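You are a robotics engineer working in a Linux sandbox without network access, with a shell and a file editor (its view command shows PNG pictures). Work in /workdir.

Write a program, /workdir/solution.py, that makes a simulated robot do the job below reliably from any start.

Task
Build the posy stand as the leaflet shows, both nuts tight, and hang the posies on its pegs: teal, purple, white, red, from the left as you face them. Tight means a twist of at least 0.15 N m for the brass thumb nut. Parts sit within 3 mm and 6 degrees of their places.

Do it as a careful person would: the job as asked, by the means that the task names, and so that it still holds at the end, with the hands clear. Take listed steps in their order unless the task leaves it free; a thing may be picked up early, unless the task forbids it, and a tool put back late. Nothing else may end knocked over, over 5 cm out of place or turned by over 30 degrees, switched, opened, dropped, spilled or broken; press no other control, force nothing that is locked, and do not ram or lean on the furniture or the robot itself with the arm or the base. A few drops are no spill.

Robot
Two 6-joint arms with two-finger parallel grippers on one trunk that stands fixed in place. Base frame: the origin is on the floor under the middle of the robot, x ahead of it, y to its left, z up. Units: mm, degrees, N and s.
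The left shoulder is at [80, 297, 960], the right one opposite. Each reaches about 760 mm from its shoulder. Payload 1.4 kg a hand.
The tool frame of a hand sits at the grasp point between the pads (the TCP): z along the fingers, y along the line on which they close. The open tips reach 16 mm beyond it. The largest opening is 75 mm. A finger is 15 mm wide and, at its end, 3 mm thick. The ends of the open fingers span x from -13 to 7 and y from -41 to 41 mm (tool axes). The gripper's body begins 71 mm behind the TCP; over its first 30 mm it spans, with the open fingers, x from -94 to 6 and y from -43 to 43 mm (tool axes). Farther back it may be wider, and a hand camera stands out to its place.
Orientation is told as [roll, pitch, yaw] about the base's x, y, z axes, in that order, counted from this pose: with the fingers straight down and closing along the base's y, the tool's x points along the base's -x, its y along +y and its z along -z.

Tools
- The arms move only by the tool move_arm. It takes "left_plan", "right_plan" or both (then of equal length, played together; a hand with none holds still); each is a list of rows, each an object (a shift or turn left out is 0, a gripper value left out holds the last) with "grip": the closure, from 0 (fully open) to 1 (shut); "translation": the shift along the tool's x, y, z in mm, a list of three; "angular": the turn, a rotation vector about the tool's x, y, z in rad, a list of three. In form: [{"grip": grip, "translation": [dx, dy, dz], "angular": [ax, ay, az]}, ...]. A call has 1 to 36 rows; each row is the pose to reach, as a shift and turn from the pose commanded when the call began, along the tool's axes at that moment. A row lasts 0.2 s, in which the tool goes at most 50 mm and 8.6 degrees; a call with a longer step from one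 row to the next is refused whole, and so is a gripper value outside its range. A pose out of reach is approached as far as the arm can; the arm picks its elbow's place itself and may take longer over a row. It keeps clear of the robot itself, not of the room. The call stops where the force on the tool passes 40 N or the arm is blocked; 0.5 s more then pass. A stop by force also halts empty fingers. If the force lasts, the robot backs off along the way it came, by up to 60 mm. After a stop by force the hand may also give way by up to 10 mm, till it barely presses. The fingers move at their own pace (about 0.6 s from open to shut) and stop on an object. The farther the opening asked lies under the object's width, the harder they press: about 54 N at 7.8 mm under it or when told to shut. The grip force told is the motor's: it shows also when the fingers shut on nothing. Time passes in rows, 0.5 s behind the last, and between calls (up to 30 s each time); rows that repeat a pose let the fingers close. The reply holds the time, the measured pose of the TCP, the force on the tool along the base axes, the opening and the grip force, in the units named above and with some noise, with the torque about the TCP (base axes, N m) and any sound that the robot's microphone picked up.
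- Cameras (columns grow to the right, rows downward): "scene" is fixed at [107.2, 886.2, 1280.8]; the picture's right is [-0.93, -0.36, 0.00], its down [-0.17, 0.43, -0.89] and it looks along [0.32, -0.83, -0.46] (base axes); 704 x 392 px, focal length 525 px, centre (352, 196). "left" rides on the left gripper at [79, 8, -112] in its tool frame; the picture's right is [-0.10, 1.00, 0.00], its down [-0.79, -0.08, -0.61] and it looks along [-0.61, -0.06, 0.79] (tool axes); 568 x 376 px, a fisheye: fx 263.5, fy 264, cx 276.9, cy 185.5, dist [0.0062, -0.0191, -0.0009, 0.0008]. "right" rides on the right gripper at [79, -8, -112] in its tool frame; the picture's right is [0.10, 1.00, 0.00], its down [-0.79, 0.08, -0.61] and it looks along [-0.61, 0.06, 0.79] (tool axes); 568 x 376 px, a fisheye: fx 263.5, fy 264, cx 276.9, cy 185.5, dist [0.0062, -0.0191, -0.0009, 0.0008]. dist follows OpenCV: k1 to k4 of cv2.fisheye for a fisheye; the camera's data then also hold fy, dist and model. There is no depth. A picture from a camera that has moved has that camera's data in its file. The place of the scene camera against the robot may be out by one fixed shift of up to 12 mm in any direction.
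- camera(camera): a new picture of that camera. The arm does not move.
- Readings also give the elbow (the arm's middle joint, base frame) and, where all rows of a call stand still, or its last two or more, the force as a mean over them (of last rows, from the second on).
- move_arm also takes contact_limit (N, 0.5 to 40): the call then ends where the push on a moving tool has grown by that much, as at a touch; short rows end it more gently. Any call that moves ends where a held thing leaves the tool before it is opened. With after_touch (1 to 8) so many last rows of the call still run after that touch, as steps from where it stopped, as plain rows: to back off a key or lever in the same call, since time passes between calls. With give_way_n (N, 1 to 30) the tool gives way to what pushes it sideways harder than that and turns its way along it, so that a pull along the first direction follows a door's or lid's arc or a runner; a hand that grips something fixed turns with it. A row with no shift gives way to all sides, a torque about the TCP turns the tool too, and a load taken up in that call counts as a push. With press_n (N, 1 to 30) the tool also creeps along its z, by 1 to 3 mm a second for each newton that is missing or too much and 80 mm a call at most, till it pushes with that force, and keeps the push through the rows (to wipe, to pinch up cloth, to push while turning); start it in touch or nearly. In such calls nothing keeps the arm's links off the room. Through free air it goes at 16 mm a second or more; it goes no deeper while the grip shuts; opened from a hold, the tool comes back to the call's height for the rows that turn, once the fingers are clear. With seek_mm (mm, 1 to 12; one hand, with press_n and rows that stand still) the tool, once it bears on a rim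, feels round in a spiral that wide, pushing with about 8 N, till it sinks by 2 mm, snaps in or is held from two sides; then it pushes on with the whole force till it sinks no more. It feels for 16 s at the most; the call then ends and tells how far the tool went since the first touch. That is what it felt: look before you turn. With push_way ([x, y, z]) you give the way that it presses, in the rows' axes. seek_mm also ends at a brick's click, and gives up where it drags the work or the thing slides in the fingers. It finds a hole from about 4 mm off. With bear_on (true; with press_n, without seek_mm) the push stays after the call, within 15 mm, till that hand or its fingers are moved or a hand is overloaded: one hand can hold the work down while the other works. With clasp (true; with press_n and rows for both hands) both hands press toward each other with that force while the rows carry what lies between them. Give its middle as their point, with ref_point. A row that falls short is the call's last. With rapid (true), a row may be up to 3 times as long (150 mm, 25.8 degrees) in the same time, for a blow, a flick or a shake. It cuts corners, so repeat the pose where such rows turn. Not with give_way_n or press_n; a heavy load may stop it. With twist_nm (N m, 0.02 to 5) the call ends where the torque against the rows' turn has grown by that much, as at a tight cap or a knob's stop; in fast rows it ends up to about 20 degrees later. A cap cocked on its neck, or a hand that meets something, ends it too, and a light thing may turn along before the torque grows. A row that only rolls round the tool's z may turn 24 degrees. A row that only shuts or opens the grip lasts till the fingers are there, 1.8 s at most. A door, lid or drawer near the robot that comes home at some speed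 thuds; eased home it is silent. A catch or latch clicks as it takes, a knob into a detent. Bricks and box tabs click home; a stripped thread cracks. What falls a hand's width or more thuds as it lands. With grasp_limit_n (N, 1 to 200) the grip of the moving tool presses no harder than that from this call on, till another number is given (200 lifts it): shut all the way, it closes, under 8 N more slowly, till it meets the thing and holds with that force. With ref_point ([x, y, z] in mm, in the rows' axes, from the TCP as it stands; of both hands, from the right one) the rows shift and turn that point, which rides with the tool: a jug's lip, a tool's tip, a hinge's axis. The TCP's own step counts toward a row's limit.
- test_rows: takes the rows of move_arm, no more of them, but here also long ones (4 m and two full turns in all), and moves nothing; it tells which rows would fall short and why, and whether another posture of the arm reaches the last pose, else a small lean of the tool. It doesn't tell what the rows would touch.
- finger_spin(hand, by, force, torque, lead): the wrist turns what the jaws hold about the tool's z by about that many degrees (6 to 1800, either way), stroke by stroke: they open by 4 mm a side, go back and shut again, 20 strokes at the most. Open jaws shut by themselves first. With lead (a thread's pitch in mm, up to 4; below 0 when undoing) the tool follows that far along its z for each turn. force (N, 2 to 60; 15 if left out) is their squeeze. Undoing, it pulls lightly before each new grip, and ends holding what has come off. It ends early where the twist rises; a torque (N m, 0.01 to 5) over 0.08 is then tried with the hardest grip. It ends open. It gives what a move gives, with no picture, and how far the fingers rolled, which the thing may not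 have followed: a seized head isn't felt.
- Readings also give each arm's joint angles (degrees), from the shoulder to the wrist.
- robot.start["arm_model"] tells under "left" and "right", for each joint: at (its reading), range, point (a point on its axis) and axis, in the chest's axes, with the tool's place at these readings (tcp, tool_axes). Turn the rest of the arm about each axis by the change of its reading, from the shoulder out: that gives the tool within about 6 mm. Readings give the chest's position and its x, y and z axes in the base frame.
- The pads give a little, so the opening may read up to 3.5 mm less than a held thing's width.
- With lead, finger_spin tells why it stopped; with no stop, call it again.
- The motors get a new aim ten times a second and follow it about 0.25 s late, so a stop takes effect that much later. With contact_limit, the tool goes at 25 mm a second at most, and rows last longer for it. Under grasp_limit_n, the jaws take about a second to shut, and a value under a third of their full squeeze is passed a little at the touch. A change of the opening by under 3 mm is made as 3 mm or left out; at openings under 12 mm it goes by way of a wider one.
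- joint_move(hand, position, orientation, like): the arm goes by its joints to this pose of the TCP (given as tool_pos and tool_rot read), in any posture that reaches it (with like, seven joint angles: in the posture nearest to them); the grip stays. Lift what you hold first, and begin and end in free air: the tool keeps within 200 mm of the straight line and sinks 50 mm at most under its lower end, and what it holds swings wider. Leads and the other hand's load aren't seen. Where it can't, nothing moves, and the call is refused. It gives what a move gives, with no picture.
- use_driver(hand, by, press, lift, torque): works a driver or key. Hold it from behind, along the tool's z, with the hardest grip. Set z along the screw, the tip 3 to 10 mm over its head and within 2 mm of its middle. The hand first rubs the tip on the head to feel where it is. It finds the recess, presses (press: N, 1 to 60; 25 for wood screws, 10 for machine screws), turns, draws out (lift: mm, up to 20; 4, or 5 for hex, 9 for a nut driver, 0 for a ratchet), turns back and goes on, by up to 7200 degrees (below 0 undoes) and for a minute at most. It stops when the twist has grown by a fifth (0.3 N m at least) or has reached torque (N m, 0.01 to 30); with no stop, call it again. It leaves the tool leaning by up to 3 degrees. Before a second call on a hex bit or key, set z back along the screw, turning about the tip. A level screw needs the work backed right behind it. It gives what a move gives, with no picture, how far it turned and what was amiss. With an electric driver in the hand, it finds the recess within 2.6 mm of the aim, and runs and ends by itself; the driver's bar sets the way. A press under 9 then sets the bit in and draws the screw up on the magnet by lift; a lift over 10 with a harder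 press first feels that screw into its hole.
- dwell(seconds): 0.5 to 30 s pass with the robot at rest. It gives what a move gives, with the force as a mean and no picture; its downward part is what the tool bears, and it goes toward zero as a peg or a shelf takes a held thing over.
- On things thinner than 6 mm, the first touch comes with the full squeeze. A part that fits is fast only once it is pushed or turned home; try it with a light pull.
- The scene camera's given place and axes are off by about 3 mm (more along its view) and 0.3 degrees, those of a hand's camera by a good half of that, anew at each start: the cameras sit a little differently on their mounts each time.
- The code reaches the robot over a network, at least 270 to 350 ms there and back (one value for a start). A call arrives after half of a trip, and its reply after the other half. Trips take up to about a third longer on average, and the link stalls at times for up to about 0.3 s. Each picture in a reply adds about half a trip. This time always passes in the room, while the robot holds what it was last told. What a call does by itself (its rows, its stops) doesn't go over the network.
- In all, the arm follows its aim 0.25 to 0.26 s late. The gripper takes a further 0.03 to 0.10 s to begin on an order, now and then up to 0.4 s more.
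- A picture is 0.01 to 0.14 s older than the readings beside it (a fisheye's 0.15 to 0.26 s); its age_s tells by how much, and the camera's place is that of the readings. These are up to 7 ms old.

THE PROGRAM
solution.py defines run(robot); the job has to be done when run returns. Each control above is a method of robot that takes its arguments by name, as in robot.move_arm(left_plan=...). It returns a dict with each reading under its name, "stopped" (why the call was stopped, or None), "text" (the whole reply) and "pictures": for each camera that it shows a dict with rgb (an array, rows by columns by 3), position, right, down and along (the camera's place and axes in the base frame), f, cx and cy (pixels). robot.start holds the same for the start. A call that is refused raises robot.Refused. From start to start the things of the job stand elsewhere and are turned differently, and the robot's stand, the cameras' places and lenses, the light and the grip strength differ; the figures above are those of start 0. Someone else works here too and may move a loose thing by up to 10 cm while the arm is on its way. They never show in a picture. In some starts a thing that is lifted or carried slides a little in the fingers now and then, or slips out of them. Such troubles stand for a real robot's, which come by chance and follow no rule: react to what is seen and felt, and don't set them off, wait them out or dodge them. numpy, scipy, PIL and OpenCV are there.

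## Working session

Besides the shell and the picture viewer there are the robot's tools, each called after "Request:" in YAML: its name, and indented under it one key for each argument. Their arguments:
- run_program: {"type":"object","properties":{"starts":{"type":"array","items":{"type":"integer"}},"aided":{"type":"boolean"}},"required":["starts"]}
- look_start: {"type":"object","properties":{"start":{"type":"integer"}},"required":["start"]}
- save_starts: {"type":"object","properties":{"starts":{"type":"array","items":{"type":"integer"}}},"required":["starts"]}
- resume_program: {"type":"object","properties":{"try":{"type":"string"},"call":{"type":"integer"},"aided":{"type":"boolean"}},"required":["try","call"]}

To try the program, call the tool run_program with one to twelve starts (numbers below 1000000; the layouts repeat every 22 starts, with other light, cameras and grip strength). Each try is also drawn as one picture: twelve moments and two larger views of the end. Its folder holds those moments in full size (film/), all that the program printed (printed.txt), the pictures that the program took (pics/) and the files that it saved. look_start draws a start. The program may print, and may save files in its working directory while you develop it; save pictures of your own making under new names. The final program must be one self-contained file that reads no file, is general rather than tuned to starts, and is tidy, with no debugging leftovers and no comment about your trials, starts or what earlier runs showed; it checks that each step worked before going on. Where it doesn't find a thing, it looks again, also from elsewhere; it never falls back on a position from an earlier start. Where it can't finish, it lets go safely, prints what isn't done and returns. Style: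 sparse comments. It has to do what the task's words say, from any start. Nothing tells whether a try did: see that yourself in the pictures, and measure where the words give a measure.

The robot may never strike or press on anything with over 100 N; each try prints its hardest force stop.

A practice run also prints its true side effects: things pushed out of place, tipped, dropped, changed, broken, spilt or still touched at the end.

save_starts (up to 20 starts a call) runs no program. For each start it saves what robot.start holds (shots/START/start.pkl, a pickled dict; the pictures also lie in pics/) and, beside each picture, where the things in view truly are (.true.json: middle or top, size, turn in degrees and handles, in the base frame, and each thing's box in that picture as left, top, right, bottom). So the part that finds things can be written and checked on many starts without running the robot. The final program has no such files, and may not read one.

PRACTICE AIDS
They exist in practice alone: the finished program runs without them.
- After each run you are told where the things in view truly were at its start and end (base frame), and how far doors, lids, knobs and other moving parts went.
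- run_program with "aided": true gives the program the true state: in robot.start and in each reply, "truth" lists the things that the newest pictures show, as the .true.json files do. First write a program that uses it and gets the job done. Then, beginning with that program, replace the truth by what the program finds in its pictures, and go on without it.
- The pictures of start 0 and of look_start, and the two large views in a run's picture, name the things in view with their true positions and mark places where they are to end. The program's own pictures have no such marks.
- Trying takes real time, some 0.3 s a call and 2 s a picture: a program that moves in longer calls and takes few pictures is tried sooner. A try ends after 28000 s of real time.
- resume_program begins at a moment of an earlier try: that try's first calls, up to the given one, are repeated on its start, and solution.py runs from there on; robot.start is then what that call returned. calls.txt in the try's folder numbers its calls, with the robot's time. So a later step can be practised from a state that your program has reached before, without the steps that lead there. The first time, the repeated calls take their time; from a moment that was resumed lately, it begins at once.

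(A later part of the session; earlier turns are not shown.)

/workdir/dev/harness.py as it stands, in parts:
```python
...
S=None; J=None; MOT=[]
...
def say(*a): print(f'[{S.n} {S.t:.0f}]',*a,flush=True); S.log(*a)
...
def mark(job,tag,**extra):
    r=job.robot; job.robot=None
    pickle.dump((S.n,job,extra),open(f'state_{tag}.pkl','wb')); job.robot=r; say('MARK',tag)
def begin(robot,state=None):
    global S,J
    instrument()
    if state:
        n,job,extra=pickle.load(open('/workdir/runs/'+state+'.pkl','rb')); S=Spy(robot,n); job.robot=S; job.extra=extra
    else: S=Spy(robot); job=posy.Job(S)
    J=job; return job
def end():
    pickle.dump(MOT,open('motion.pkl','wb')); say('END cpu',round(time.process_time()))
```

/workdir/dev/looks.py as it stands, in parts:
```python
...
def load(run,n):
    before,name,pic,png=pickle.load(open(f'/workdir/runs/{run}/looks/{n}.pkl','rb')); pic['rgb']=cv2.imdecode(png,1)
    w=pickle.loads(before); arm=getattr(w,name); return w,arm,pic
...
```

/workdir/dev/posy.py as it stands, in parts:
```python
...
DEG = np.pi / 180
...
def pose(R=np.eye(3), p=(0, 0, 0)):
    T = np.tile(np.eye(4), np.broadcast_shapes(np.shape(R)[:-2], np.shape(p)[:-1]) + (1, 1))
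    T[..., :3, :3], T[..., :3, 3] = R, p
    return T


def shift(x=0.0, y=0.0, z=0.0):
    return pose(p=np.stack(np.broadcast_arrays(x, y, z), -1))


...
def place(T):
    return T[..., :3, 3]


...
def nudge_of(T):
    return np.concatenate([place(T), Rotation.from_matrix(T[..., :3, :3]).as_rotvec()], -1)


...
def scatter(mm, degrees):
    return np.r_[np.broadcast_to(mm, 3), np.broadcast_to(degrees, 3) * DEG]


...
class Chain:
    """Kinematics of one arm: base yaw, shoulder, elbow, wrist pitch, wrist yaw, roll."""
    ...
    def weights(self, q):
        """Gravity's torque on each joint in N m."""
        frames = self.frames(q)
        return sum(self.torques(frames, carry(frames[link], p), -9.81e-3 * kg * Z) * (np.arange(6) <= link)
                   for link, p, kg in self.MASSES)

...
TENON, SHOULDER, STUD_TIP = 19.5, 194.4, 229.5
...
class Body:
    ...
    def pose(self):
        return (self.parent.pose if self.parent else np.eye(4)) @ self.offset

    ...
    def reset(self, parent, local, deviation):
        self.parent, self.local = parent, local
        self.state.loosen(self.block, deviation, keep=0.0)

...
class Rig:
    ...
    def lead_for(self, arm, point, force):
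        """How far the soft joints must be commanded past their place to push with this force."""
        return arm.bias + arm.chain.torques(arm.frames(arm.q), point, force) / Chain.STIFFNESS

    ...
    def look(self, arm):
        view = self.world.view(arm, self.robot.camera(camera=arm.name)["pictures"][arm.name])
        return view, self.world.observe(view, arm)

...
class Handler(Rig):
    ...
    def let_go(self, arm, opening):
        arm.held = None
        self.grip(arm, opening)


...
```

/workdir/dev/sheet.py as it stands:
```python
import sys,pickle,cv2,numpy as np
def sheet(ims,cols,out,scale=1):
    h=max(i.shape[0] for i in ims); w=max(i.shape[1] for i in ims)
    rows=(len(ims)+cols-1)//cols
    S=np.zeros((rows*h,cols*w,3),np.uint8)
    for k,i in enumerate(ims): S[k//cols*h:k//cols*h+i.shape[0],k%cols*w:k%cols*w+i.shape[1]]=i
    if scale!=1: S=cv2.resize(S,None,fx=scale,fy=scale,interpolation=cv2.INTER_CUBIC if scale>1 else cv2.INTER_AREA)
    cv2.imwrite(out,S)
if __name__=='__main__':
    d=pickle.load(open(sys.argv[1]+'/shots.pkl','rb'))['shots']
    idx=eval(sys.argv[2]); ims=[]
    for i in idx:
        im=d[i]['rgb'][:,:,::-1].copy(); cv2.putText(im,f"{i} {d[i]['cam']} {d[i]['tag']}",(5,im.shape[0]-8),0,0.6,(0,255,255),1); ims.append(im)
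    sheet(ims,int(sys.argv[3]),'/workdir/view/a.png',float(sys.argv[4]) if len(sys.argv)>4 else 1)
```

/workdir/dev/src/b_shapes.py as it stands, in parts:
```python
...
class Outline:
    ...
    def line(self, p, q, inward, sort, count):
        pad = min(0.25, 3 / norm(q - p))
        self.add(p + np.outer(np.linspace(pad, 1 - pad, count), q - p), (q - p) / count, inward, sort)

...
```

```bash
cd /workdir/dev; cat src/g_handling.py src/h_job.py harness.py build.py edit.py looks.py dv.py lay.py
```

```text
# Picking and placing

HOVER = 45.0


def holds(kind, places, yaws, pitches, tip=3.5):
    """Tool poses in the frame of a lying part, with the fingertips this high over the table."""
    x, yaw, pitch = grid(places, yaws, pitches).T
    R = hand_pose((0, 0, 0), yaw, pitch)
    pad, lowest = carry(R, (-1, 0, 8)), carry(R, [(6, 0, 16), (-8, 0, 16)])[..., 2].min(1)
    return shift(x - pad[:, 0], -pad[:, 1], tip - kind.rest - lowest) @ R


def any_holds(kind):
    places = {"post": (50, 80, 110, 140), "rail": (0, -60, 60), "nut": (0,), "posy": (24,)}[kind.name]
    return holds(kind, places, range(0, 360, 30 if kind is NUT else 180), (10, 0, -10, -20, -30, -40, -50))


def raised(T, heights):
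    """Each of the poses T at each of these heights above it."""
    return shift(z=np.array(heights, float)) @ T[..., None, :, :]


class Handler(Rig):
    """Finds, picks up and moves the parts."""

    def __init__(self, robot):
        super().__init__(robot)
        self.ground = None

    def survey(self):
        world = self.world
        for arm in world.arms:
            self.grip(arm, 0)
            self.park(arm)
        views = [((340, 170, 1040), -20, -20, 0), ((400, 110, 1000), -35, -25, 15), ((330, 120, 930), 25, -25, -10),
                 ((400, 120, 900), -80, -10, 0), ((400, 150, 920), -20, -55, -15), ((330, 200, 890), -35, 8, 0)]
        for arm in world.arms:
            for (x, y, z), yaw, pitch, roll in views:
                self.travel(arm, hand_pose((x, y * arm.side, z), yaw * arm.side, pitch, roll * arm.side))
                self.look(arm)
            self.park(arm)
        for part in world.parts:
            self.find(part)
        ends = np.vstack([carry(p.pose, p.kind.cloud) for p in world.parts])
        back = carry(world.base.pose, BASE.cloud)[:, 0].max()
        self.ground = box((ends[:, 0].min() - 5, ends[:, 1].min()), (back + 5, ends[:, 1].max() + 35))
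        # The leaflet leans back behind the base.
        self.walls.append(box((back + 80, world.base.pose[1, 3] - 330, 800), (1200, 1200, 1020)))

    def find(self, part):
        """Looks for a part that is missing: near its last place first, then all over the table."""
        world = self.world
        for attempt in range(12):
            if part.known:
                return
            last = place(part.pose) if part.pose[2, 3] > 0 else None
            spot = last[:2] + self.rng.normal(0, 12 * attempt, 2) if last is not None and attempt < 5 else \
                self.rng.uniform((280, -250), (620, 350))
            arms = sorted(world.arms, key=lambda a: (a.held is not None, (spot[1] * a.side < 0) != (attempt % 3 == 2)))
            if not arms[0].held:
                self.grip(arms[0], 0)
            T = self.viewpoint(arms[0], np.r_[spot, TABLE], lambda v: v[:, 2] + 0.3 * self.rng.random(len(v)), (260, 380))
            if T is not None:
                self.travel(arms[0], T)
                self.look(arms[0])
        if not part.known:
            raise Setback("can't find the " + part.name)

    def rate(self, arm, tools, opening, load=None, obstacles=None, least=1.5):
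        """For series of tool poses: the worst margin of reach and clearance, below 0 where there is none."""
        q, room = arm.joints(tools)
        merit = np.minimum(room.min(-1) - 3, 12) / 12
        for i in np.flatnonzero(merit > 0):
            clear = self.clearance(arm, q[i], opening, None if load is None else load[i], obstacles, True).min()
            merit[i] = min(merit[i], (clear - least) / 4 + 0.25 * (clear > least))
        return merit

    def rate_pick(self, arm, part, T, grasps):
        obstacles = self.obstacles(arm, [part])
        return self.rate(arm, raised(T @ grasps, (0, 20, HOVER)), part.kind.width + 9, None, obstacles)

    def spots(self, part, keep_clear=()):
        """Free places on the table for a part."""
        count, kind = 2500, part.kind
        xy = self.rng.uniform(*self.ground, (count, 2))
        poses = shift(*xy.T, TABLE + kind.rest) @ spin(Z, self.rng.uniform(-180, 180, count))
        flat = np.unique(kind.cloud * (1, 1, 0), axis=0)
        points = carry(poses, flat) * (1, 1, 0) + (0, 0, TABLE + 12)
        inside = box_distance(points[..., :2], self.ground).max(1) < 0
        poses, points, room = poses[inside], points[inside], np.full(inside.sum(), 40.0)
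        for T, bounds in self.obstacles(None, [part]) + list(keep_clear):
            room = np.minimum(room, box_distance(carry(inv(T), points), bounds).min(1))
        return poses[room > 16], room[room > 16]

    def transfer(self, part, T):
        """The best arm and hold to take a part from where it lies to T, with its merit."""
        grasps, options = any_holds(part.kind), []
        middle = np.mean(part.kind.solids[0], 0) * (part.kind is not POSY)
        cost = norm((place(grasps) - middle)[:, :2], axis=1) / 300 + 0.3 * np.abs(grasps[:, 2, 2] + 0.97)
        for arm in self.world.arms:
            rooms = [arm.joints(raised(U @ grasps, (0, HOVER)))[1].min(1) for U in (part.pose, T)]
            rough = np.minimum(np.minimum(*rooms) - 3, 12) / 12
            for i in [i for i in np.argsort(cost - rough) if rough[i] > 0][:8]:
                merit = min(self.rate_pick(arm, part, U, grasps[i:i + 1])[0] for U in (part.pose, T))
                options += [(merit - cost[i], arm, grasps[i])] if merit > 0 else []
        return max(options, key=lambda o: o[0], default=None)

    def relocate(self, part, options=(), keep_clear=()):
        """Moves a part to a free place where one of the options (merit, arm, hold) can take it, or toward one."""
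        poses, room = self.spots(part, keep_clear)
        distance, angle = gap(part.pose, poses)
        merit = room / 60 - distance / 700 - angle / 300 * (part.kind is not NUT)
        ready = np.full(len(poses), -1.0 if options else 0.5)
        for worth, arm, G in options:
            reach = np.minimum(arm.joints(raised(poses @ G, (0, HOVER)))[1].min(1) - 6, 12) / 12
            ready = np.maximum(ready, np.where(reach > 0, reach + worth, -1))
        plans, wish = [], None
        for i in [i for i in np.argsort(-merit - ready) if ready[i] > 0][:40]:
            use = max((m + worth for worth, arm, G in options
                       for m in self.rate_pick(arm, part, poses[i], G[None]) if m > 0.2), default=-1 if options else 0)
            if use >= 0:
                wish, way = poses[i] if wish is None else wish, self.transfer(part, poses[i])
                plans += [(merit[i] + use + way[0], poses[i], *way[1:])] if way else []
            if len(plans) > 3:
                break
        if not plans and wish is not None:
            left, turn = gap(wish, poses)
            for i in np.argsort(np.maximum(left / 300 + turn / 120, distance / 300 + angle / 120) + poses[:, 0, 3] / 300)[:25]:
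                way = None if plans else self.transfer(part, poses[i])
                plans += [(0, poses[i], *way[1:])] if way else []
        if not plans:
            raise Setback("no place for the " + part.name)
        _, T, arm, G = max(plans, key=lambda p: p[0])
        self.pick(arm, part, G)
        self.put_down(arm, T)

    def fetch(self, part, options):
        """Takes a part up in one of the ways (merit, arm, hold) that suit its use. Gives the way taken."""
        for _ in range(4):
            self.find(part)
            merits = [self.rate_pick(arm, part, part.pose, G[None])[0] for _, arm, G in options]
            usable = [(merit + option[0], i) for i, (merit, option) in enumerate(zip(merits, options)) if merit > 0]
            if usable:
                _, arm, G = options[max(usable)[1]]
                self.pick(arm, part, G)
                return arm, G
            self.relocate(part, sorted(options, key=lambda o: -o[0])[:10])
        raise Setback("can't get at the " + part.name)

    def make_way(self, arm, tools):
        """Parks the other arm if it is near any of these poses."""
        other = self.world.other(arm)
        points, radii = self.body(arm, through(arm.q, *self.reach(arm, tools)), 40, self.load_of(arm))
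        if self.apart(points, radii, other, other.q).min() < 50:
            self.park(other)

    def confirm(self, arm, part):
        """Measures a lying part from close by; if it isn't there, looks for it anew."""
        part.loosen(scatter((2.5, 2.5, 0), (0, 0, 2)))
        view, seen = self.look(arm)
        if seen[part] is False:
            part.known = False
            self.world.search(view, arm, [part], place(part.pose)[:2] + box((-130, -130), (130, 130)))
            raise Setback("the %s isn't where it was" % part.name)

    def pick(self, arm, part, G):
        width = part.kind.width
        self.make_way(arm, raised(part.pose @ G, (HOVER, 0)))
        q = self.reach(arm, raised(part.pose @ G, (0, 20)))
        opening = next(width + extra for extra in (22, 16, 12, 9) if extra == 9 or self.clearance(
            arm, q, width + extra, None, self.obstacles(arm, [part]), True).min() > min(extra / 4, 5))
        self.grip(arm, max(opening, 45))
        self.travel(arm, shift(z=HOVER) @ part.pose @ G)
        self.confirm(arm, part)
        self.grip(arm, opening)
        self.line(arm, shift(z=28) @ part.pose @ G)
        self.settle(arm, shift(z=28) @ part.pose @ G, 1.2, height=0.2, tries=3)
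        self.line(arm, shift(z=1) @ part.pose @ G, 8)
        self.settle(arm, part.pose @ G, 0.9, height=0.8, tries=4)
        self.grip(arm, 0)
        if abs(arm.opening - width + 1) > 3.5:
            self.grip(arm, opening)
            self.line(arm, shift(z=HOVER) @ arm.pose)
            part.known = False
            raise Setback("missed the " + part.name)
        self.seize(arm, part, G)
        self.line(arm, shift(z=HOVER) @ arm.pose, 10)

    def seize(self, arm, part, G):
        """The pads centre and square the part; it stays as it lay along them."""
        d = nudge_of(inv(arm.pose) @ part.pose @ G) * (1, 0, 1, 0, 1, 0)
        local = nudge(d) @ inv(G)
        play = scatter((1.5, 0.4, 1.5), (0.6, 1.5, 0.6) if part.kind in (POST, RAIL) else (3, 3, 3))
        part.reset(arm, local, twists(inv(local)) * play)
        arm.held = part

    def check_hold(self, arm, *watchers):
        """Measures anew how the part lies in the fingers, as it may have slid."""
        part = arm.held
        part.loosen(twists(inv(part.offset)) * scatter((2, 0.05, 2), (0.1, 3, 0.1)))
        return [self.look(eye)[1][part] for eye in (arm,) + watchers]

    def put_down(self, arm, T):
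        part = arm.held
        self.make_way(arm, raised(T @ inv(part.offset), (HOVER, 0)))
        self.travel(arm, shift(z=HOVER) @ T @ inv(part.offset))
        self.check_hold(arm)
        self.line(arm, shift(z=8) @ T @ inv(part.offset))
        self.line(arm, shift(z=-2) @ T @ inv(part.offset), 4)
        self.let_go(arm, part.kind.width + 12)
        part.lay(part.pose, 2, 2)
        self.line(arm, shift(z=HOVER) @ arm.pose)

    def let_go(self, arm, opening):
        arm.held = None
        self.grip(arm, opening)


# The job

def socket(side, quarter=0):
    return shift(side * SPAN, 0, BASE_TOP - TENON) @ spin(Z, 90 * np.asarray(quarter)) @ spin(Y, -90)


class Job(Handler):

    def watch(self, arm, target, tools, elevation=35, skip=(), distance=(150, 230)):
        """Brings the other hand's camera to see the target from the side while this arm is at these poses."""
        other, tools = self.world.other(arm), np.array(tools)
        own = unit((carry(tools[-1], place(arm.camera.offset)) - target) * (1, 1, 0))

        def prefer(v):
            return -1.2 * np.abs(unit(v * (1, 1, 0)) @ own) ** 2 - np.abs(np.arcsin(v[:, 2]) / DEG - elevation) / 50

        T = self.viewpoint(other, target, prefer, distance, self.reach(arm, tools), skip)
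        if T is None:
            return ()
        self.grip(other, 0)
        self.travel(other, T)
        return (other,)

    def post_options(self, post, side):
        world, options = self.world, []
        for arm, (x, pitch) in product(world.arms, product((62, 76, 90), (16, 21, 26))):
            G = holds(POST, [x], [0], [pitch])[0]
            tools = raised(world.base.pose @ socket(side, range(4)) @ G, (0, 25, 55))
            merit = self.rate(arm, tools, 40, None, self.obstacles(arm, [post]), 6).max()
            options += [(merit - x / 150 + pitch / 60 + 0.3 * arm.side, arm, G)] if merit > 0 else []
        return options

    def over_socket(self, post, side):
        world, base = self.world, self.world.base
        arm, G = self.fetch(post, self.post_options(post, side))
        merits = arm.joints(raised(base.pose @ socket(side, range(4)) @ G, (0, 55)))[1].min(1)
        seat = socket(side, merits.argmax())

        def above(height):
            return shift(z=TENON + height) @ base.pose @ seat @ inv(post.offset)

        self.make_way(arm, np.array([above(35), above(0)]))
        self.travel(arm, above(35))
        watchers = self.watch(arm, carry(base.pose, (side * SPAN, 0, 45)), [above(35), above(-TENON), above(5)], skip=[post, base])
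        self.check_hold(arm, *watchers)
        return arm, watchers, seat, above
import sys,os,time,pickle,traceback
sys.path.insert(0,'/workdir/dev')
os.environ['OPENBLAS_NUM_THREADS']='1'
import posy
from dv import *
import dv
class Spy:
    def __init__(s,robot,n=0):
        s.r=robot; s.n=n; s.start=robot.start; s.Refused=robot.Refused; s.t=robot.start['t']; s.f=open('log.txt','a'); s.truth=[]
    def log(s,*a): print(f'[{s.n} {s.t:.0f}]',*a,file=s.f,flush=True)
    def __getattr__(s,name):
        def f(**k):
            s.n+=1; r=getattr(s.r,name)(**k); s.t=r.get('t',s.t); s.last=r
            if r.get('truth'): s.truth=r['truth']
            if r.get('stopped'): s.log('STOPPED',r['stopped'])
            if 'sound' in r.get('text','') or 'heard' in r.get('text',''): s.log('SOUND',[l for l in r['text'].split('\n') if 'sound' in l or 'heard' in l])
            return r
        return f
S=None; J=None; MOT=[]
def log(*a): S.log(*a)
def say(*a): print(f'[{S.n} {S.t:.0f}]',*a,flush=True); S.log(*a)
def short(T): return str(np.r_[place(T),Rotation.from_matrix((T@spin(Y,180))[:3,:3]).as_euler('xyz',degrees=True)].round(1))
def instrument():
    R=posy.Rig; look=R.look; play=R.play
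    def look2(self,arm):
        t=time.process_time(); before=pickle.dumps(self.world)
        view,seen=look(self,arm); pic=S.last['pictures'][arm.name]
        os.makedirs('looks',exist_ok=True)
        pickle.dump((before,arm.name,{k:v for k,v in pic.items() if k!='rgb'},cv2.imencode('.png',pic['rgb'])[1]),open(f'looks/{S.n}.pkl','wb'))
        log('look',arm.name,' '.join(f"{p.name}{'+' if r else '!'}"+(f'{p.edge.match:.2f}/{p.edge.firm:.2f}' if p.edge else '') for p,r in seen.items() if r is not None),f'{time.process_time()-t:.1f}s')
        return view,seen
    def play2(self,arm,path,grips=None,**o):
        q0=arm.q.copy(); c0=self.command(arm)
        try: play(self,arm,path,grips,**o)
        finally:
            MOT.append((S.n,arm.name,q0,c0,np.array(path),arm.q.copy(),arm.held and arm.held.name))
            log('  play',arm.name,len(path),short(arm.pose),'lag',((self.command(arm)-arm.q)/DEG).round(2),'F',arm.force,'w',arm.opening)
    R.look=look2; R.play=play2
    for cls in (posy.Handler,posy.Job):
        for name,f in list(vars(cls).items()):
            if callable(f) and name not in ('__init__','rate','rate_pick','spots','transfer','make_way') and not isinstance(f,staticmethod):
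                def wrap_(f,name):
                    def g(self,*a,**k):
                        log('>',name,*[x.name if hasattr(x,'name') else x for x in a if hasattr(x,'name') or isinstance(x,(int,float,str))])
                        try: return f(self,*a,**k)
                        except posy.Setback as e:
                            if not hasattr(e,'told'): e.told=1; say('SETBACK in',name,':',e)
                            raise
                    return g
                setattr(cls,name,wrap_(f,name))
def mark(job,tag,**extra):
    r=job.robot; job.robot=None
    pickle.dump((S.n,job,extra),open(f'state_{tag}.pkl','wb')); job.robot=r; say('MARK',tag)
def begin(robot,state=None):
    global S,J
    instrument()
    if state:
        n,job,extra=pickle.load(open('/workdir/runs/'+state+'.pkl','rb')); S=Spy(robot,n); job.robot=S; job.extra=extra
    else: S=Spy(robot); job=posy.Job(S)
    J=job; return job
def end():
    pickle.dump(MOT,open('motion.pkl','wb')); say('END cpu',round(time.process_time()))
import glob,sys
def source(): return ''.join(open(f).read() for f in sorted(glob.glob('/workdir/dev/src/[a-z]_*.py')))
def load():
    import types
    open('/workdir/dev/posy.py','w').write(source())
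if __name__=='__main__':
    load()
    if len(sys.argv)>1: open('/workdir/solution.py','w').write(source())
def sub(f,a,b,n=1):
    f='/workdir/dev/src/'+f; s=open(f).read(); assert s.count(a)==n,(f,a,s.count(a)); open(f,'w').write(s.replace(a,b))
# python3 looks.py RUN "n1 n2:part:zoom ..." cols
from dv import *
import sys
from sheet import sheet
def load(run,n):
    before,name,pic,png=pickle.load(open(f'/workdir/runs/{run}/looks/{n}.pkl','rb')); pic['rgb']=cv2.imdecode(png,1)
    w=pickle.loads(before); arm=getattr(w,name); return w,arm,pic
if __name__=='__main__':
    ims=[]
    for a in sys.argv[2].split():
        n,*z=a.split(':'); w,arm,pic=load(sys.argv[1],n); v=w.view(arm,pic); seen=w.observe(v,arm)
        if z:
            x,y,sc=map(int,z[:3]); im=overlay(w,arm,v,pic['rgb'],sc) if len(z)<4 else cv2.resize(pic['rgb'][:,:,::-1],None,fx=sc,fy=sc,interpolation=cv2.INTER_CUBIC)
            im=np.pad(im,((400,400),(500,500),(0,0)))[y*sc+400-282:y*sc+400+282,x*sc+500-426:x*sc+500+426].copy()
        else: im=overlay(w,arm,v,pic['rgb'],1.5)
        cv2.putText(im,n+arm.name[0],(5,20),0,0.7,(0,255,255),2); ims.append(im)
    sheet(ims,int(sys.argv[3]) if len(sys.argv)>3 else 2,'/workdir/view/a.png')
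from posy import *
import pickle,json,glob
np.set_printoptions(precision=2,suppress=True,linewidth=190)
def true_pose(t):
    n=t['name'];c=np.array(t['centre']);y=t['yaw']
    if 'stand base' in n: return 'base',pose(p=c-[0,0,13])@spin(Z,y)
    if 'square post' in n: return 'post',pose(p=c)@spin(Z,y+90)@shift(-114.5)
    if 'peg rail' in n: return 'rail',pose(p=c-[0,0,11])@spin(Z,y)@shift(0,17)
    if 'thumb' in n: return 'nut',pose(p=c-[0,0,7])
    if n.endswith(' posy'): return n.split()[0],pose(p=c)@spin(Z,y+90)
    return None,None
def truths(things): return [(k,T) for k,T in map(true_pose,things) if k]
def errors(w,tr):
    out=[]
    for p in w.parts:
        c=[T for k,T in tr if k==p.name]
        if not p.known: out.append((p.name,None)); continue
        if not c: out.append((p.name,'?')); continue
        P=p.pose; T=min(c,key=lambda T:norm(place(T-P)))
        out.append((p.name,np.r_[place(P-T)[:2],0 if p.kind is NUT else wrap(yaw_of(P)-yaw_of(T))]))
    return out
def overlay(w,arm,view,rgb,sc=2,parts=None):
    im=cv2.resize(rgb[:,:,::-1].copy(),None,fx=sc,fy=sc,interpolation=cv2.INTER_CUBIC)
    m=cv2.resize((view.free<9e3).astype(np.uint8),None,fx=sc,fy=sc,interpolation=cv2.INTER_NEAREST)
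    cv2.drawContours(im,cv2.findContours(m,cv2.RETR_LIST,cv2.CHAIN_APPROX_NONE)[0],-1,(255,128,0),1)
    for p in parts or w.parts:
        if not p.known: continue
        e=trace(view,p.kind,inv(arm.camera.pose)@p.pose,w.around(arm,[p]))
        if e is None: continue
        off,q=view.edges(e.uv,e.normal,e.sort,2)
        for uv,o,k in zip(e.uv,off,q):
            cv2.circle(im,tuple(np.int32(((uv+.5)*sc-.5)*16)),20,(0,255,0) if abs(o)<1 and k>0.3 else (0,0,255),-1,cv2.LINE_AA,4)
    return im
Kind.__reduce__=lambda s:s.name.upper()
import json,glob,numpy as np,cv2,sys
sys.path.insert(0,'/workdir/dev')
from sheet import sheet
def things(s):
    T={}
    for f in sorted(glob.glob(f'/workdir/shots/{s}/pics/*.true.json')):
        for t in json.load(open(f))['things']: T[(t['name'],tuple(t['centre']))]=t
    return list(T.values())
def layout(k):
    T={}
    for s in (k,k+22):
        for t in things(s):
            if not any(n==t['name'] and np.hypot(*(np.array(c)-t['centre'])[:2])<15 for n,c in T): T[(t['name'],tuple(t['centre']))]=t
    return list(T.values())
if __name__=='__main__':
    ims=[]
    for k in range(22):
        im=np.full((250,330,3),255,np.uint8); P=lambda p:np.int32(np.c_[165-(p[:,1]-100)/3.6,250-p[:,0]/3.6])
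        for x in (200,400,600,800): cv2.polylines(im,[P(np.array([[x,-600],[x,800]]))],False,(220,220,220))
        cv2.polylines(im,[P(np.array([[0,0],[900,0]]))],False,(220,220,220))
        for y in(-300,300): cv2.circle(im,tuple(map(int,P(np.array([[60,y]]))[0])),4,(0,0,0),-1)
        L=layout(k)
        for t in L:
            s=t['size']; sx,sy=(s[0],s[2]) if t['tilt']==90 else s[:2]
            a=np.radians(t['yaw']); R=np.array([[np.cos(a),-np.sin(a)],[np.sin(a),np.cos(a)]])
            c=np.array([[-1,-1],[1,-1],[1,1],[-1,1]])*[sx/2,sy/2]@R.T+t['centre'][:2]
            n=t['name']; col=(160,160,0) if n=='teal posy' else (200,0,160) if n=='purple posy' else (120,120,120) if n=='white posy' else (0,0,255) if n=='red posy' else (0,170,220) if 'nut' in n or 'post' in n else (20,60,120) if 'rail' in n or 'base' in n else (0,200,0)
            cv2.polylines(im,[P(c)],True,col,1)
            if 'rail' in n or 'base' in n: cv2.polylines(im,[P(c[:2])],True,col,3)
        cv2.putText(im,f'{k} n={len(L)}',(3,14),0,0.5,(0,0,0)); cv2.rectangle(im,(0,0),(329,249),(0,0,0)); ims.append(im)
    sheet(ims,5,'/workdir/view/a.png')
```

View /workdir/start0/pics/000_scene.png

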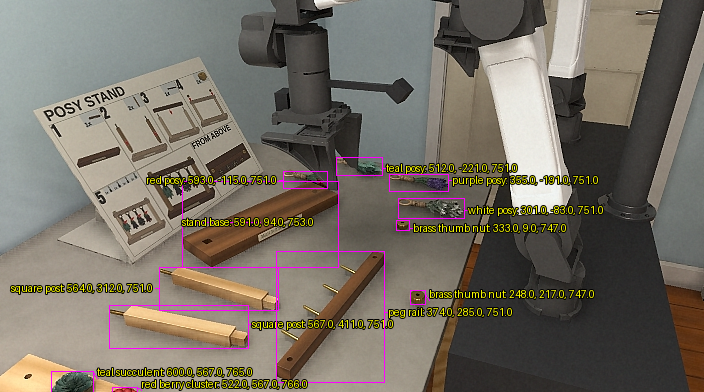

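```bash
cd /workdir/dev; export OMP_NUM_THREADS=1 OPENBLAS_NUM_THREADS=1; cat > m1.py <<'E'
from dv import *
import sys
M=pickle.load(open('/workdir/runs/009_start4/motion.pkl','rb'))
ch={'left':Chain((60,300,960)),'right':Chain((60,-300,960))}
for n,name,q0,c0,path,q1,held in M:
    if n<30: continue
    print(n,name[0],len(path),'dcmd',((path[-1]-c0)/DEG).round(2),'dq',((q1-q0)/DEG).round(2),'lag',((path[-1]-q1)/DEG).round(2),'g',ch[name].weights(q1).round(1),held)
E
python3 m1.py
```

```text
30 r 23 dcmd [  7.02  29.42 -42.45  75.61 -19.94  -9.81] dq [  6.81  29.29 -42.37  75.24 -19.68  -9.26] lag [ 0.05  0.12 -0.09  0.17 -0.12 -0.28] g [ 0.   7.9  4.5 -0.3 -0.  -0. ] None
32 r 18 dcmd [-45.23 -31.41   5.62   8.28   1.11   9.47] dq [-45.03 -30.93   5.52   8.3    0.87   8.88] lag [-0.28 -0.28  0.    0.07  0.14  0.19] g [ 0.   4.2  5.2  0.2 -0.  -0. ] None
33 l 2 dcmd [0. 0. 0. 0. 0. 0.] dq [ 0.02 -0.06  0.    0.05 -0.01  0.12] lag [ 0.12 -0.23  0.17  0.02 -0.02 -0.1 ] g [ 0.   4.   5.2  0.2  0.  -0. ] None
34 l 19 dcmd [-34.42  61.14 -36.53 -14.53  -0.33 -10.42] dq [-34.23  60.58 -36.2  -14.43  -0.42 -10.4 ] lag [-0.07  0.33 -0.15 -0.09  0.06 -0.12] g [ 0.  11.4  4.7 -0.1  0.   0. ] None
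36 l 2 dcmd [0. 0. 0. 0. 0. 0.] dq [ 0.03  0.05 -0.05  0.04 -0.01  0.03] lag [-0.07  0.33 -0.15 -0.09  0.06 -0.12] g [ 0.  11.4  4.7 -0.1  0.   0. ] None
37 l 5 dcmd [-0.02  1.58  1.16 -2.79 -0.07  0.11] dq [ 0.06  1.61  0.86 -2.68  0.02 -0.04] lag [-0.15  0.3   0.15 -0.2  -0.03  0.04] g [ 0.  11.5  4.6 -0.1  0.   0. ] None
38 l 2 dcmd [-0.11  0.22  0.12 -0.13 -0.05  0.11] dq [-0.13  0.47 -0.07  0.   -0.04  0.17] lag [-0.12  0.05  0.34 -0.33 -0.05 -0.03] g [ 0.  11.5  4.6 -0.1  0.   0. ] None
39 l 7 dcmd [ 0.1   2.44  1.36 -4.01  0.06 -0.12] dq [ 0.05  2.24  1.64 -4.17  0.03 -0.05] lag [-0.08  0.26  0.06 -0.16 -0.02 -0.1 ] g [ 0.  11.6  4.5 -0.1  0.   0. ] None
40 l 2 dcmd [-0.05  0.27  0.08 -0.22 -0.04 -0.  ] dq [-0.06  0.18  0.4  -0.48 -0.02 -0.06] lag [-0.07  0.35 -0.26  0.1  -0.05 -0.04] g [ 0.  11.5  4.5 -0.1  0.   0. ] None
41 l 2 dcmd [0. 0. 0. 0. 0. 0.] dq [ 0.01  0.11 -0.12  0.11 -0.01  0.01] lag [-0.08  0.24 -0.14 -0.01 -0.04 -0.05] g [ 0.  11.6  4.5 -0.1  0.   0. ] None
42 l 9 dcmd [ 0.09 -4.46 -2.69  7.04  0.08 -0.02] dq [ 0.01 -3.37 -2.83  6.81  0.03  0.02] lag [ 0.   -0.84 -0.    0.22  0.01 -0.09] g [ 0.  11.5  4.7 -0.1  0.   0. ] post
43 l 15 dcmd [ -2.18 -19.79  35.49 -15.74  -0.14 -36.81] dq [ -1.88 -20.03  35.45 -15.59  -0.26 -36.3 ] lag [-0.3  -0.6   0.04  0.07  0.14 -0.59] g [ 0.   8.8  4.1 -0.1  0.  -0. ] post
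45 l 6 dcmd [-0.18  4.67  1.77 -6.38  0.05 -0.26] dq [-0.05  4.13  1.59 -6.2  -0.02 -0.26] lag [-0.35  0.03  0.11 -0.07  0.15 -0.5 ] g [ 0.   8.9  3.8 -0.1  0.  -0. ] post
46 l 7 dcmd [-0.01  1.42  0.37 -1.78  0.01 -0.01] dq [-0.15  1.37  0.44 -1.82 -0.01 -0.15] lag [-0.21  0.08  0.04 -0.04  0.17 -0.36] g [ 0.   9.   3.7 -0.1  0.  -0. ] post
47 l 2 dcmd [0. 0. 0. 0. 0. 0.] dq [ 0.    0.02 -0.03  0.01  0.    0.  ] lag [-0.21  0.06  0.07 -0.05  0.17 -0.36] g [ 0.   9.   3.7 -0.1  0.  -0. ] None
48 l 7 dcmd [ 0.16 -6.1  -2.42  8.32 -0.1   0.17] dq [-0.01 -5.62 -2.23  8.12 -0.   -0.1 ] lag [-0.05 -0.42 -0.13  0.14  0.07 -0.09] g [ 0.   8.8  4.1 -0.1  0.  -0. ] None
49 l 2 dcmd [0. 0. 0. 0. 0. 0.] dq [ 0.09 -0.28  0.12 -0.12 -0.    0.08] lag [-0.13 -0.14 -0.25  0.26  0.07 -0.17] g [ 0.   8.7  4.1 -0.1  0.  -0. ] None
50 l 9 dcmd [  6.65  17.3  -23.95  23.56 -12.68   8.55] dq [  6.26  16.87 -23.73  23.46 -12.48   8.07] lag [ 0.26  0.29 -0.47  0.36 -0.13  0.32] g [ 0.  10.4  4.  -0.6  0.2 -0. ] None
52 l 2 dcmd [0. 0. 0. 0. 0. 0.] dq [ 0.03  0.05 -0.01 -0.08 -0.07  0.02] lag [ 0.26  0.29 -0.47  0.36 -0.13  0.32] g [ 0.  10.4  4.  -0.6  0.2 -0. ] None
53 l 4 dcmd [ 0.29  1.66  1.39 -2.87 -0.08  0.11] dq [ 0.29  1.83  0.63 -2.34  0.01  0.2 ] lag [ 0.26  0.12  0.29 -0.17 -0.22  0.22] g [ 0.  10.5  3.8 -0.6  0.2 -0. ] None
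54 l 2 dcmd [ 0.19  0.12  0.31 -0.2  -0.19  0.25] dq [ 0.27  0.19  0.22  0.01 -0.1   0.45] lag [ 0.18  0.06  0.37 -0.37 -0.31  0.02] g [ 0.  10.5  3.8 -0.6  0.2 -0. ] None
55 l 8 dcmd [-0.22  3.19  0.3  -3.73  0.19 -0.25] dq [-0.01  3.51 -0.16 -3.27 -0.06  0.01] lag [-0.03 -0.27  0.83 -0.83 -0.06 -0.24] g [ 0.  10.6  3.7 -0.6  0.2 -0. ] None
56 l 2 dcmd [-0.04 -0.08  0.75 -0.84 -0.06 -0.12] dq [-0.1  -0.21  1.62 -1.66  0.01 -0.34] lag [ 0.03 -0.15 -0.05 -0.01 -0.12 -0.03] g [ 0.  10.5  3.6 -0.6  0.2 -0. ] None
57 l 2 dcmd [ 0.03  0.08 -0.56  0.49 -0.06  0.15] dq [-0.02  0.14 -0.57  0.39 -0.05  0.06] lag [ 0.08 -0.2  -0.04  0.08 -0.13  0.05] g [ 0.  10.6  3.6 -0.6  0.2 -0. ] None
58 l 2 dcmd [0. 0. 0. 0. 0. 0.] dq [ 0.    0.05 -0.45  0.23  0.12 -0.04] lag [ 0.08 -0.26  0.4  -0.14 -0.25  0.09] g [ 0.  10.6  3.6 -0.6  0.2 -0. ] None
59 l 9 dcmd [-0.07 -5.07 -1.91  6.93  0.27 -0.17] dq [ 0.16 -4.89 -1.    6.12 -0.05  0.02] lag [-0.15 -0.43 -0.5   0.67  0.07 -0.1 ] g [ 0.  10.4  3.9 -0.6  0.2 -0. ] post
61 l 47 dcmd [-22.5   20.31 -43.56 -54.11 -33.66  59.13] dq [-22.46  19.67 -42.96 -53.53 -33.15  58.75] lag [-0.19  0.2  -1.1   0.1  -0.43  0.28] g [ 0.  14.2  6.2  1.2  0.3  0. ] post
62 r 2 dcmd [0. 0. 0. 0. 0. 0.] dq [0. 0. 0. 0. 0. 0.] lag [-0.18 -0.1  -0.15  0.14  0.14  0.18] g [ 0.   4.2  5.2  0.2 -0.  -0. ] None
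63 r 17 dcmd [ 25.68  44.91  -9.47 -47.73   5.35  51.8 ] dq [ 25.34  44.65  -9.6  -47.25   5.48  51.8 ] lag [ 0.16  0.15 -0.02 -0.34  0.01  0.18] g [ 0.  10.1  5.   0.6 -0.1 -0. ] None
66 l 8 dcmd [-0.34  2.91  1.3  -4.16 -0.03  0.18] dq [-0.25  2.74  1.32 -3.8  -0.11  0.44] lag [-0.27  0.15 -0.69 -0.36 -0.29  0.15] g [ 0.  14.3  6.2  1.2  0.3  0. ] post
67 l 2 dcmd [-0.18  0.15 -0.2  -0.48 -0.16  0.12] dq [-0.36  0.28 -0.2  -0.79 -0.05 -0.01] lag [-0.09  0.02 -0.69 -0.04 -0.4   0.28] g [ 0.  14.3  6.2  1.2  0.3  0. ] post
68 l 2 dcmd [ 0.11 -0.07 -0.04  0.15 -0.12  0.12] dq [ 0.02 -0.15  0.45 -0.34  0.06 -0.1 ] lag [-0.    0.1  -1.18  0.46 -0.57  0.5 ] g [ 0.  14.3  6.2  1.2  0.3  0. ] post
69 l 2 dcmd [ 0.09  0.04 -0.4   0.43 -0.16  0.2 ] dq [ 0.11  0.56 -1.78  1.73 -0.27  0.48] lag [-0.02 -0.43  0.21 -0.84 -0.47  0.23] g [ 0.  14.3  6.2  1.2  0.3  0. ] post
72 l 2 dcmd [ 0.17  0.24 -0.17 -0.07 -0.3   0.15] dq [ 0.16 -0.4   1.12 -0.83 -0.27  0.12] lag [ 0.02  0.06 -0.72 -0.12 -0.48  0.35] g [ 0.  14.3  6.2  1.2  0.3  0. ] post
73 l 2 dcmd [ 0.05  0.53 -1.01  0.57 -0.08  0.05] dq [ 0.04  0.34 -0.57  0.45 -0.09  0.13] lag [ 0.03  0.24 -1.16 -0.01 -0.46  0.26] g [ 0.  14.3  6.2  1.2  0.3  0. ] post
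74 l 2 dcmd [ 0.01  0.23 -0.52  0.19  0.   -0.06] dq [-0.01  0.33 -0.73  0.2   0.07 -0.11] lag [ 0.05  0.15 -0.95 -0.01 -0.52  0.31] g [ 0.  14.3  6.2  1.2  0.3  0. ] post
75 l 2 dcmd [ 0.02 -0.05  0.1   0.01 -0.05  0.03] dq [0. 0. 0. 0. 0. 0.] lag [ 0.07  0.1  -0.85 -0.   -0.57  0.33] g [ 0.  14.3  6.2  1.2  0.3  0. ] post
76 l 2 dcmd [ 0.02 -0.05  0.1   0.01 -0.05  0.03] dq [0. 0. 0. 0. 0. 0.] lag [ 0.08  0.05 -0.74  0.01 -0.62  0.36] g [ 0.  14.3  6.2  1.2  0.3  0. ] post
77 l 2 dcmd [ 0.02 -0.05  0.1   0.01 -0.05  0.03] dq [ 0.01 -0.16  0.5  -0.2   0.02  0.03] lag [ 0.09  0.15 -1.14  0.23 -0.69  0.36] g [ 0.  14.3  6.2  1.2  0.3  0. ] post
```

```bash
cd /workdir/runs/009_start4; tail -42 log.txt | cut -c1-220; cat printed.txt; tail -5 calls.txt | cut -c1-300
```

```text
[47 138]   play left 2 [381.9 180.7 759.1  -0.    0.1  30. ] lag [-0.21  0.06  0.07 -0.05  0.17 -0.36] F [ 0.2 -0.5  0.4] w 34.4
[48 140]   play left 7 [380.9 180.7 802.    0.1   0.3  30.1] lag [-0.05 -0.42 -0.13  0.14  0.07 -0.09] F [ 1.2  0.8 -0.8] w 34.4
[48 140] > find post
[48 140] > pick left post
[49 142]   play left 2 [381.5 181.1 803.2  -0.1   0.1  30.1] lag [-0.13 -0.14 -0.25  0.26  0.07 -0.17] F [ 0.8  0.  -1.2] w 45.2
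[50 145]   play left 9 [393.1 185.9 806.9   0.1  20.6  30.2] lag [ 0.26  0.29 -0.47  0.36 -0.13  0.32] F [-0.4 -0.3  0.6] w 45.2
[50 145] > confirm left post
[51 145] look left base+0.86/0.48 rail+0.88/0.62 post+0.95/0.72 0.6s
[52 147]   play left 2 [394.3 184.6 807.1   0.1  20.5  29.9] lag [ 0.26  0.29 -0.47  0.36 -0.13  0.32] F [-0.4 -0.4  0.2] w 45.2
[53 148]   play left 4 [394.6 186.5 791.2   0.1  20.6  30.1] lag [ 0.26  0.12  0.29 -0.17 -0.22  0.22] F [-0.1 -0.1  0.6] w 45.2
[54 150]   play left 2 [393.1 188.4 789.8   0.1  21.   29.9] lag [ 0.18  0.06  0.37 -0.37 -0.31  0.02] F [-0.7 -0.5 -0.4] w 45.2
[55 152]   play left 8 [394.7 188.2 764.3   0.1  21.1  30. ] lag [-0.03 -0.27  0.83 -0.83 -0.06 -0.24] F [-0.8 -0.3  0. ] w 45.2
[56 154]   play left 2 [391.5 187.9 759.4   0.1  20.9  30.2] lag [ 0.03 -0.15 -0.05 -0.01 -0.12 -0.03] F [-0.9  0.1 -0.3] w 45.2
[57 155]   play left 2 [393.  187.5 760.4   0.   20.9  30.1] lag [ 0.08 -0.2  -0.04  0.08 -0.13  0.05] F [-0.2 -0.6 -0.4] w 45.2
[58 156]   play left 2 [394.7 187.5 761.3   0.   20.8  30.1] lag [ 0.08 -0.26  0.4  -0.14 -0.25  0.09] F [ 0.3  0.6 -0.1] w 21.2
[58 156] > seize left post
[59 159]   play left 9 [393.8 188.6 802.1   0.1  21.   30.3] lag [-0.15 -0.43 -0.5   0.67  0.07 -0.1 ] F [-2.4 -0.4  0. ] w 21.2
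[61 173]   play left 47 [ 582.9 -134.2  889.5   -2.3  -68.6  -78.3] lag [-0.19  0.2  -1.1   0.1  -0.43  0.28] F [-0.6 -0.2 -0.7] w 21.2
[61 173] > watch left
[62 174]   play right 2 [ 270.5 -389.6 1009.2   -0.2   -9.9  -19.6] lag [-0.18 -0.1  -0.15  0.14  0.14  0.18] F [ 0.2  0.2 -0.3] w 0.0
[63 178]   play right 17 [ 515.9 -228.6  823.    19.7  -10.4  -46.8] lag [ 0.16  0.15 -0.02 -0.34  0.01  0.18] F [ 0.7 -0.5  0.2] w 0.0
[63 178] > check_hold left right
[64 178] look left teal!0.75/0.69 purple!0.60/0.63 0.4s
[65 178] look right base+0.85/0.41 post+0.86/0.57 teal+0.98/0.95 red+0.94/0.85 0.5s
[66 183]   play left 8 [ 583.3 -136.9  859.9   -1.8  -68.6  -79.2] lag [-0.27  0.15 -0.69 -0.36 -0.29  0.15] F [ 7.3 -2.8 -1.3] w 21.2
[67 184]   play left 2 [ 582.1 -141.3  860.1   -0.4  -69.   -80.9] lag [-0.09  0.02 -0.69 -0.04 -0.4   0.28] F [ 3.6 -2.2 -1. ] w 21.2
[68 185]   play left 2 [ 582.1 -140.8  859.5   -0.5  -69.   -80.7] lag [-0.    0.1  -1.18  0.46 -0.57  0.5 ] F [ 1.2  0.5 -0.5] w 21.2
[69 187]   play left 2 [ 582.8 -140.2  861.3   -0.6  -68.8  -80.9] lag [-0.02 -0.43  0.21 -0.84 -0.47  0.23] F [-5.   2.3  1. ] w 21.2
[70 187] look left base+0.78/0.60 rail+1.00/1.00 post+0.88/0.57 teal+0.67/0.64 purple!0.47/0.48 white+0.60/0.58 red+0.85/0.77 0.5s
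[71 187] look right base+0.81/0.39 post+0.95/0.80 teal+1.00/1.00 red+1.00/1.00 0.2s
[71 187] off [23.81 -1.34 -0.99  0.17  0.15  0.04]
[72 190]   play left 2 [ 580.9 -140.   861.2    0.2  -69.2  -81.8] lag [ 0.02  0.06 -0.72 -0.12 -0.48  0.35] F [ 4.8 -2.2 -1.1] w 21.2
[73 191]   play left 2 [ 581.1 -139.7  860.2   -0.1  -69.1  -81.7] lag [ 0.03  0.24 -1.16 -0.01 -0.46  0.26] F [-3.4  1.6  0.6] w 21.2
[74 192]   play left 2 [ 582.1 -140.3  860.9    0.1  -69.2  -81.8] lag [ 0.05  0.15 -0.95 -0.01 -0.52  0.31] F [-0.3  0.1  0. ] w 21.2
[75 194]   play left 2 [ 582.1 -140.3  860.9    0.1  -69.2  -81.8] lag [ 0.07  0.1  -0.85 -0.   -0.57  0.33] F [-0.3  0.4 -0.8] w 21.2
[76 195]   play left 2 [ 582.1 -140.3  860.9    0.1  -69.2  -81.8] lag [ 0.08  0.05 -0.74  0.01 -0.62  0.36] F [-1.4  0.1 -0.4] w 21.2
[77 196]   play left 2 [ 581.7 -139.8  859.7   -0.1  -69.1  -81.6] lag [ 0.09  0.15 -1.14  0.23 -0.69  0.36] F [ 0.6  0.5 -0.1] w 21.2
[78 196] look left base+0.78/0.60 rail+1.00/1.00 post+0.81/0.49 teal+0.65/0.62 purple!0.45/0.46 white+0.67/0.61 red+0.96/0.87 0.4s
[79 196] look right base+0.82/0.40 post+0.91/0.87 teal+1.00/1.00 red+0.98/0.96 0.3s
[79 196] off [21.84 -1.45 -1.45  0.17  0.01  0.13]
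[79 196] MARK over
[79 196] END cpu 32
[32 102] MARK survey
[71 187] off [23.81 -1.34 -0.99  0.17  0.15  0.04]
[79 196] off [21.84 -1.45 -1.45  0.17  0.01  0.13]
[79 196] MARK over
[79 196] END cpu 32
75 193.5 s move_arm
76 194.7 s move_arm
77 196.0 s move_arm
78 196.3 s camera
79 197.2 s camera
```

```bash
cd /workdir/dev; export OMP_NUM_THREADS=1 OPENBLAS_NUM_THREADS=1; python3 looks.py 009_start4 "78 79 78:284:200:4 79:284:150:4" 2
```

```text
(no output)
```

View /workdir/view/a.png

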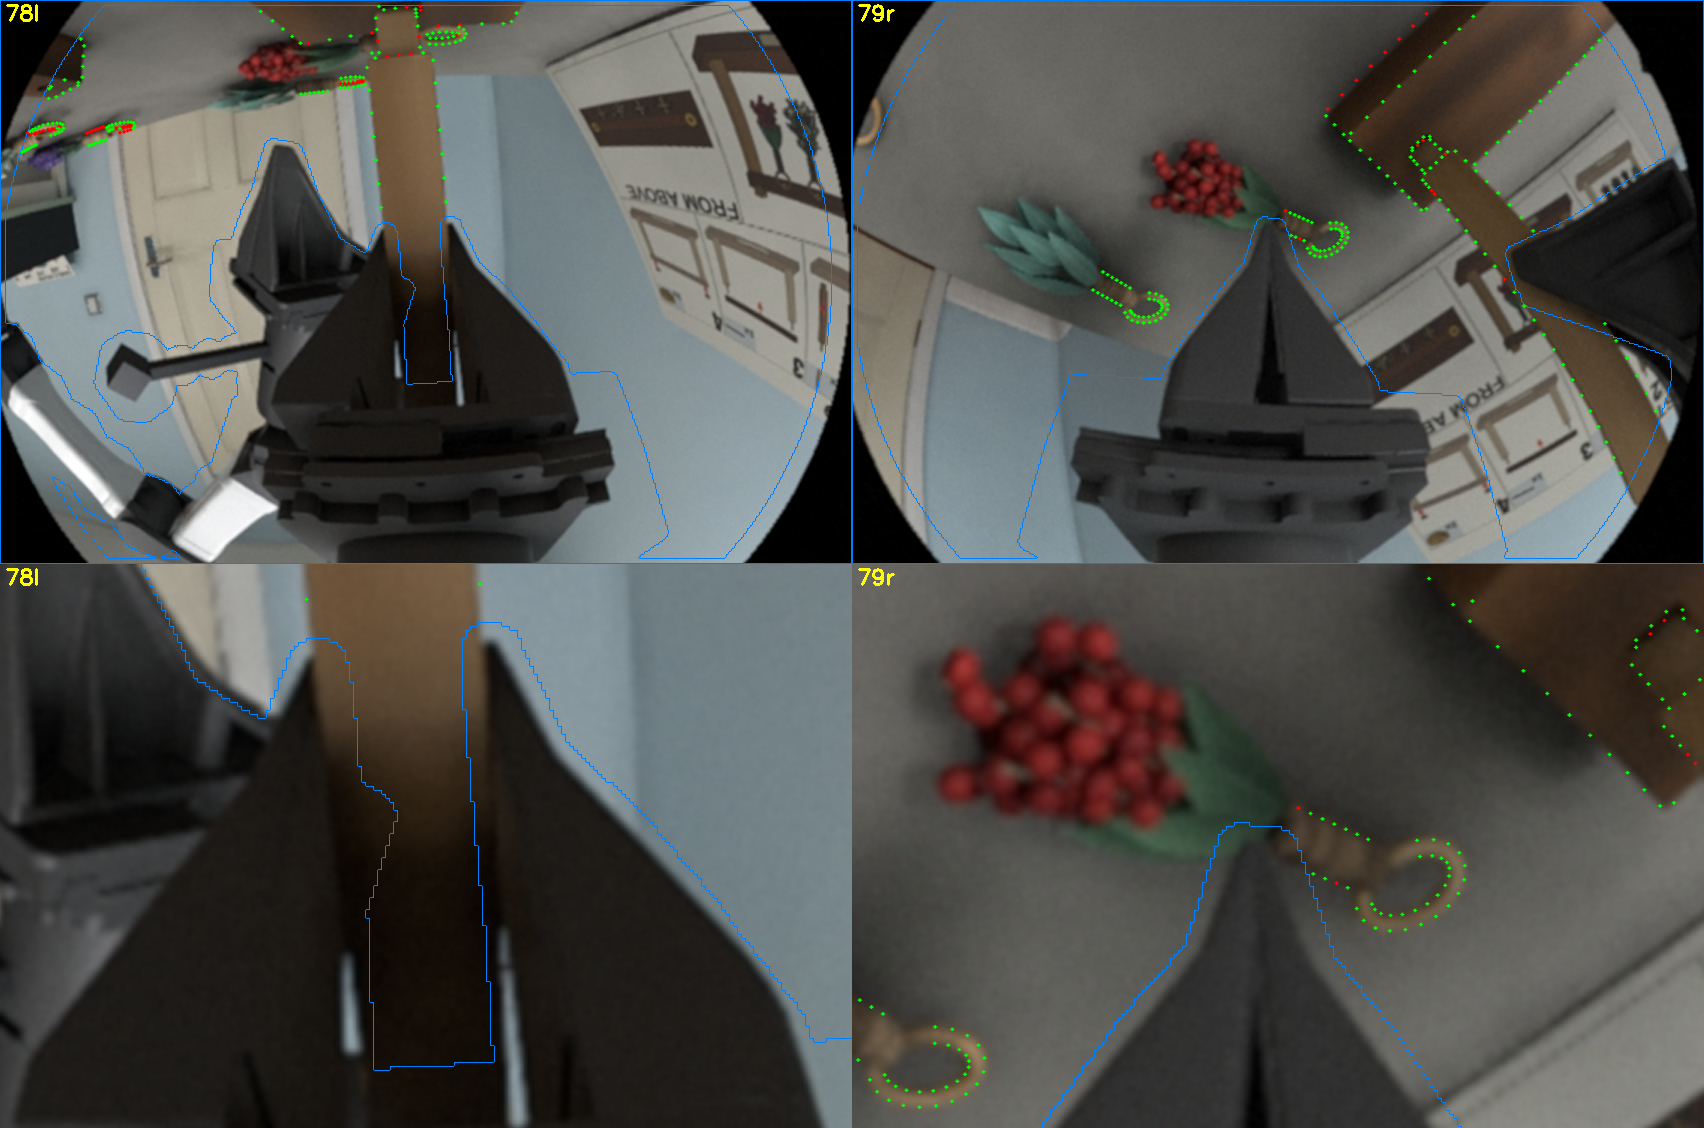

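```bash
cd /workdir; cat > solution.py <<'E'
import sys; sys.path.insert(0,'/workdir/dev')
from harness import *
import harness as H
def run(robot):
    job=begin(robot,'009_start4/state_over'); w=job.world; e=job.extra
    arm,post,seat=e['arm'],e['post'],e['seat']
    try:
        def off(): return nudge_of(inv(w.base.pose@seat)@post.pose)/scatter(1,1)
        def above(h): return shift(z=TENON+h)@w.base.pose@seat@inv(post.offset)
        say('off',off())
        def push(f,h):
            tip=place(post.pose)
            job.line(arm,above(h),4,job.lead_for(arm,tip,-f*Z))
            say('push',f,h,'off',off(),'F',arm.force, H.S.last['text'][-300:].replace('\n',' | ') if f==3 else '')
        push(3,-3)
        for f in (5,8,12,16,20,25):
            push(f,max(off()[0]-TENON-4,-TENON))
            if f in(5,12,25):
                job.look(w.right); say('   seen',off())
        job.line(arm,arm.pose,4); say('relax',off(),arm.force)
        job.line(arm,arm.pose,4,job.lead_for(arm,place(post.pose),1.0*Z)); say('pull',off(),arm.force)
        job.line(arm,arm.pose,4)
        job.let_go(arm,40)
        post.reset(w.base,seat,scatter(2,1))
        job.line(arm,arm.pose@shift(z=-45))
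        job.look(w.right); job.look(arm); say('final',off())
        mark(job,'post1')
    finally: end()
E
```

```text
(no output)
```

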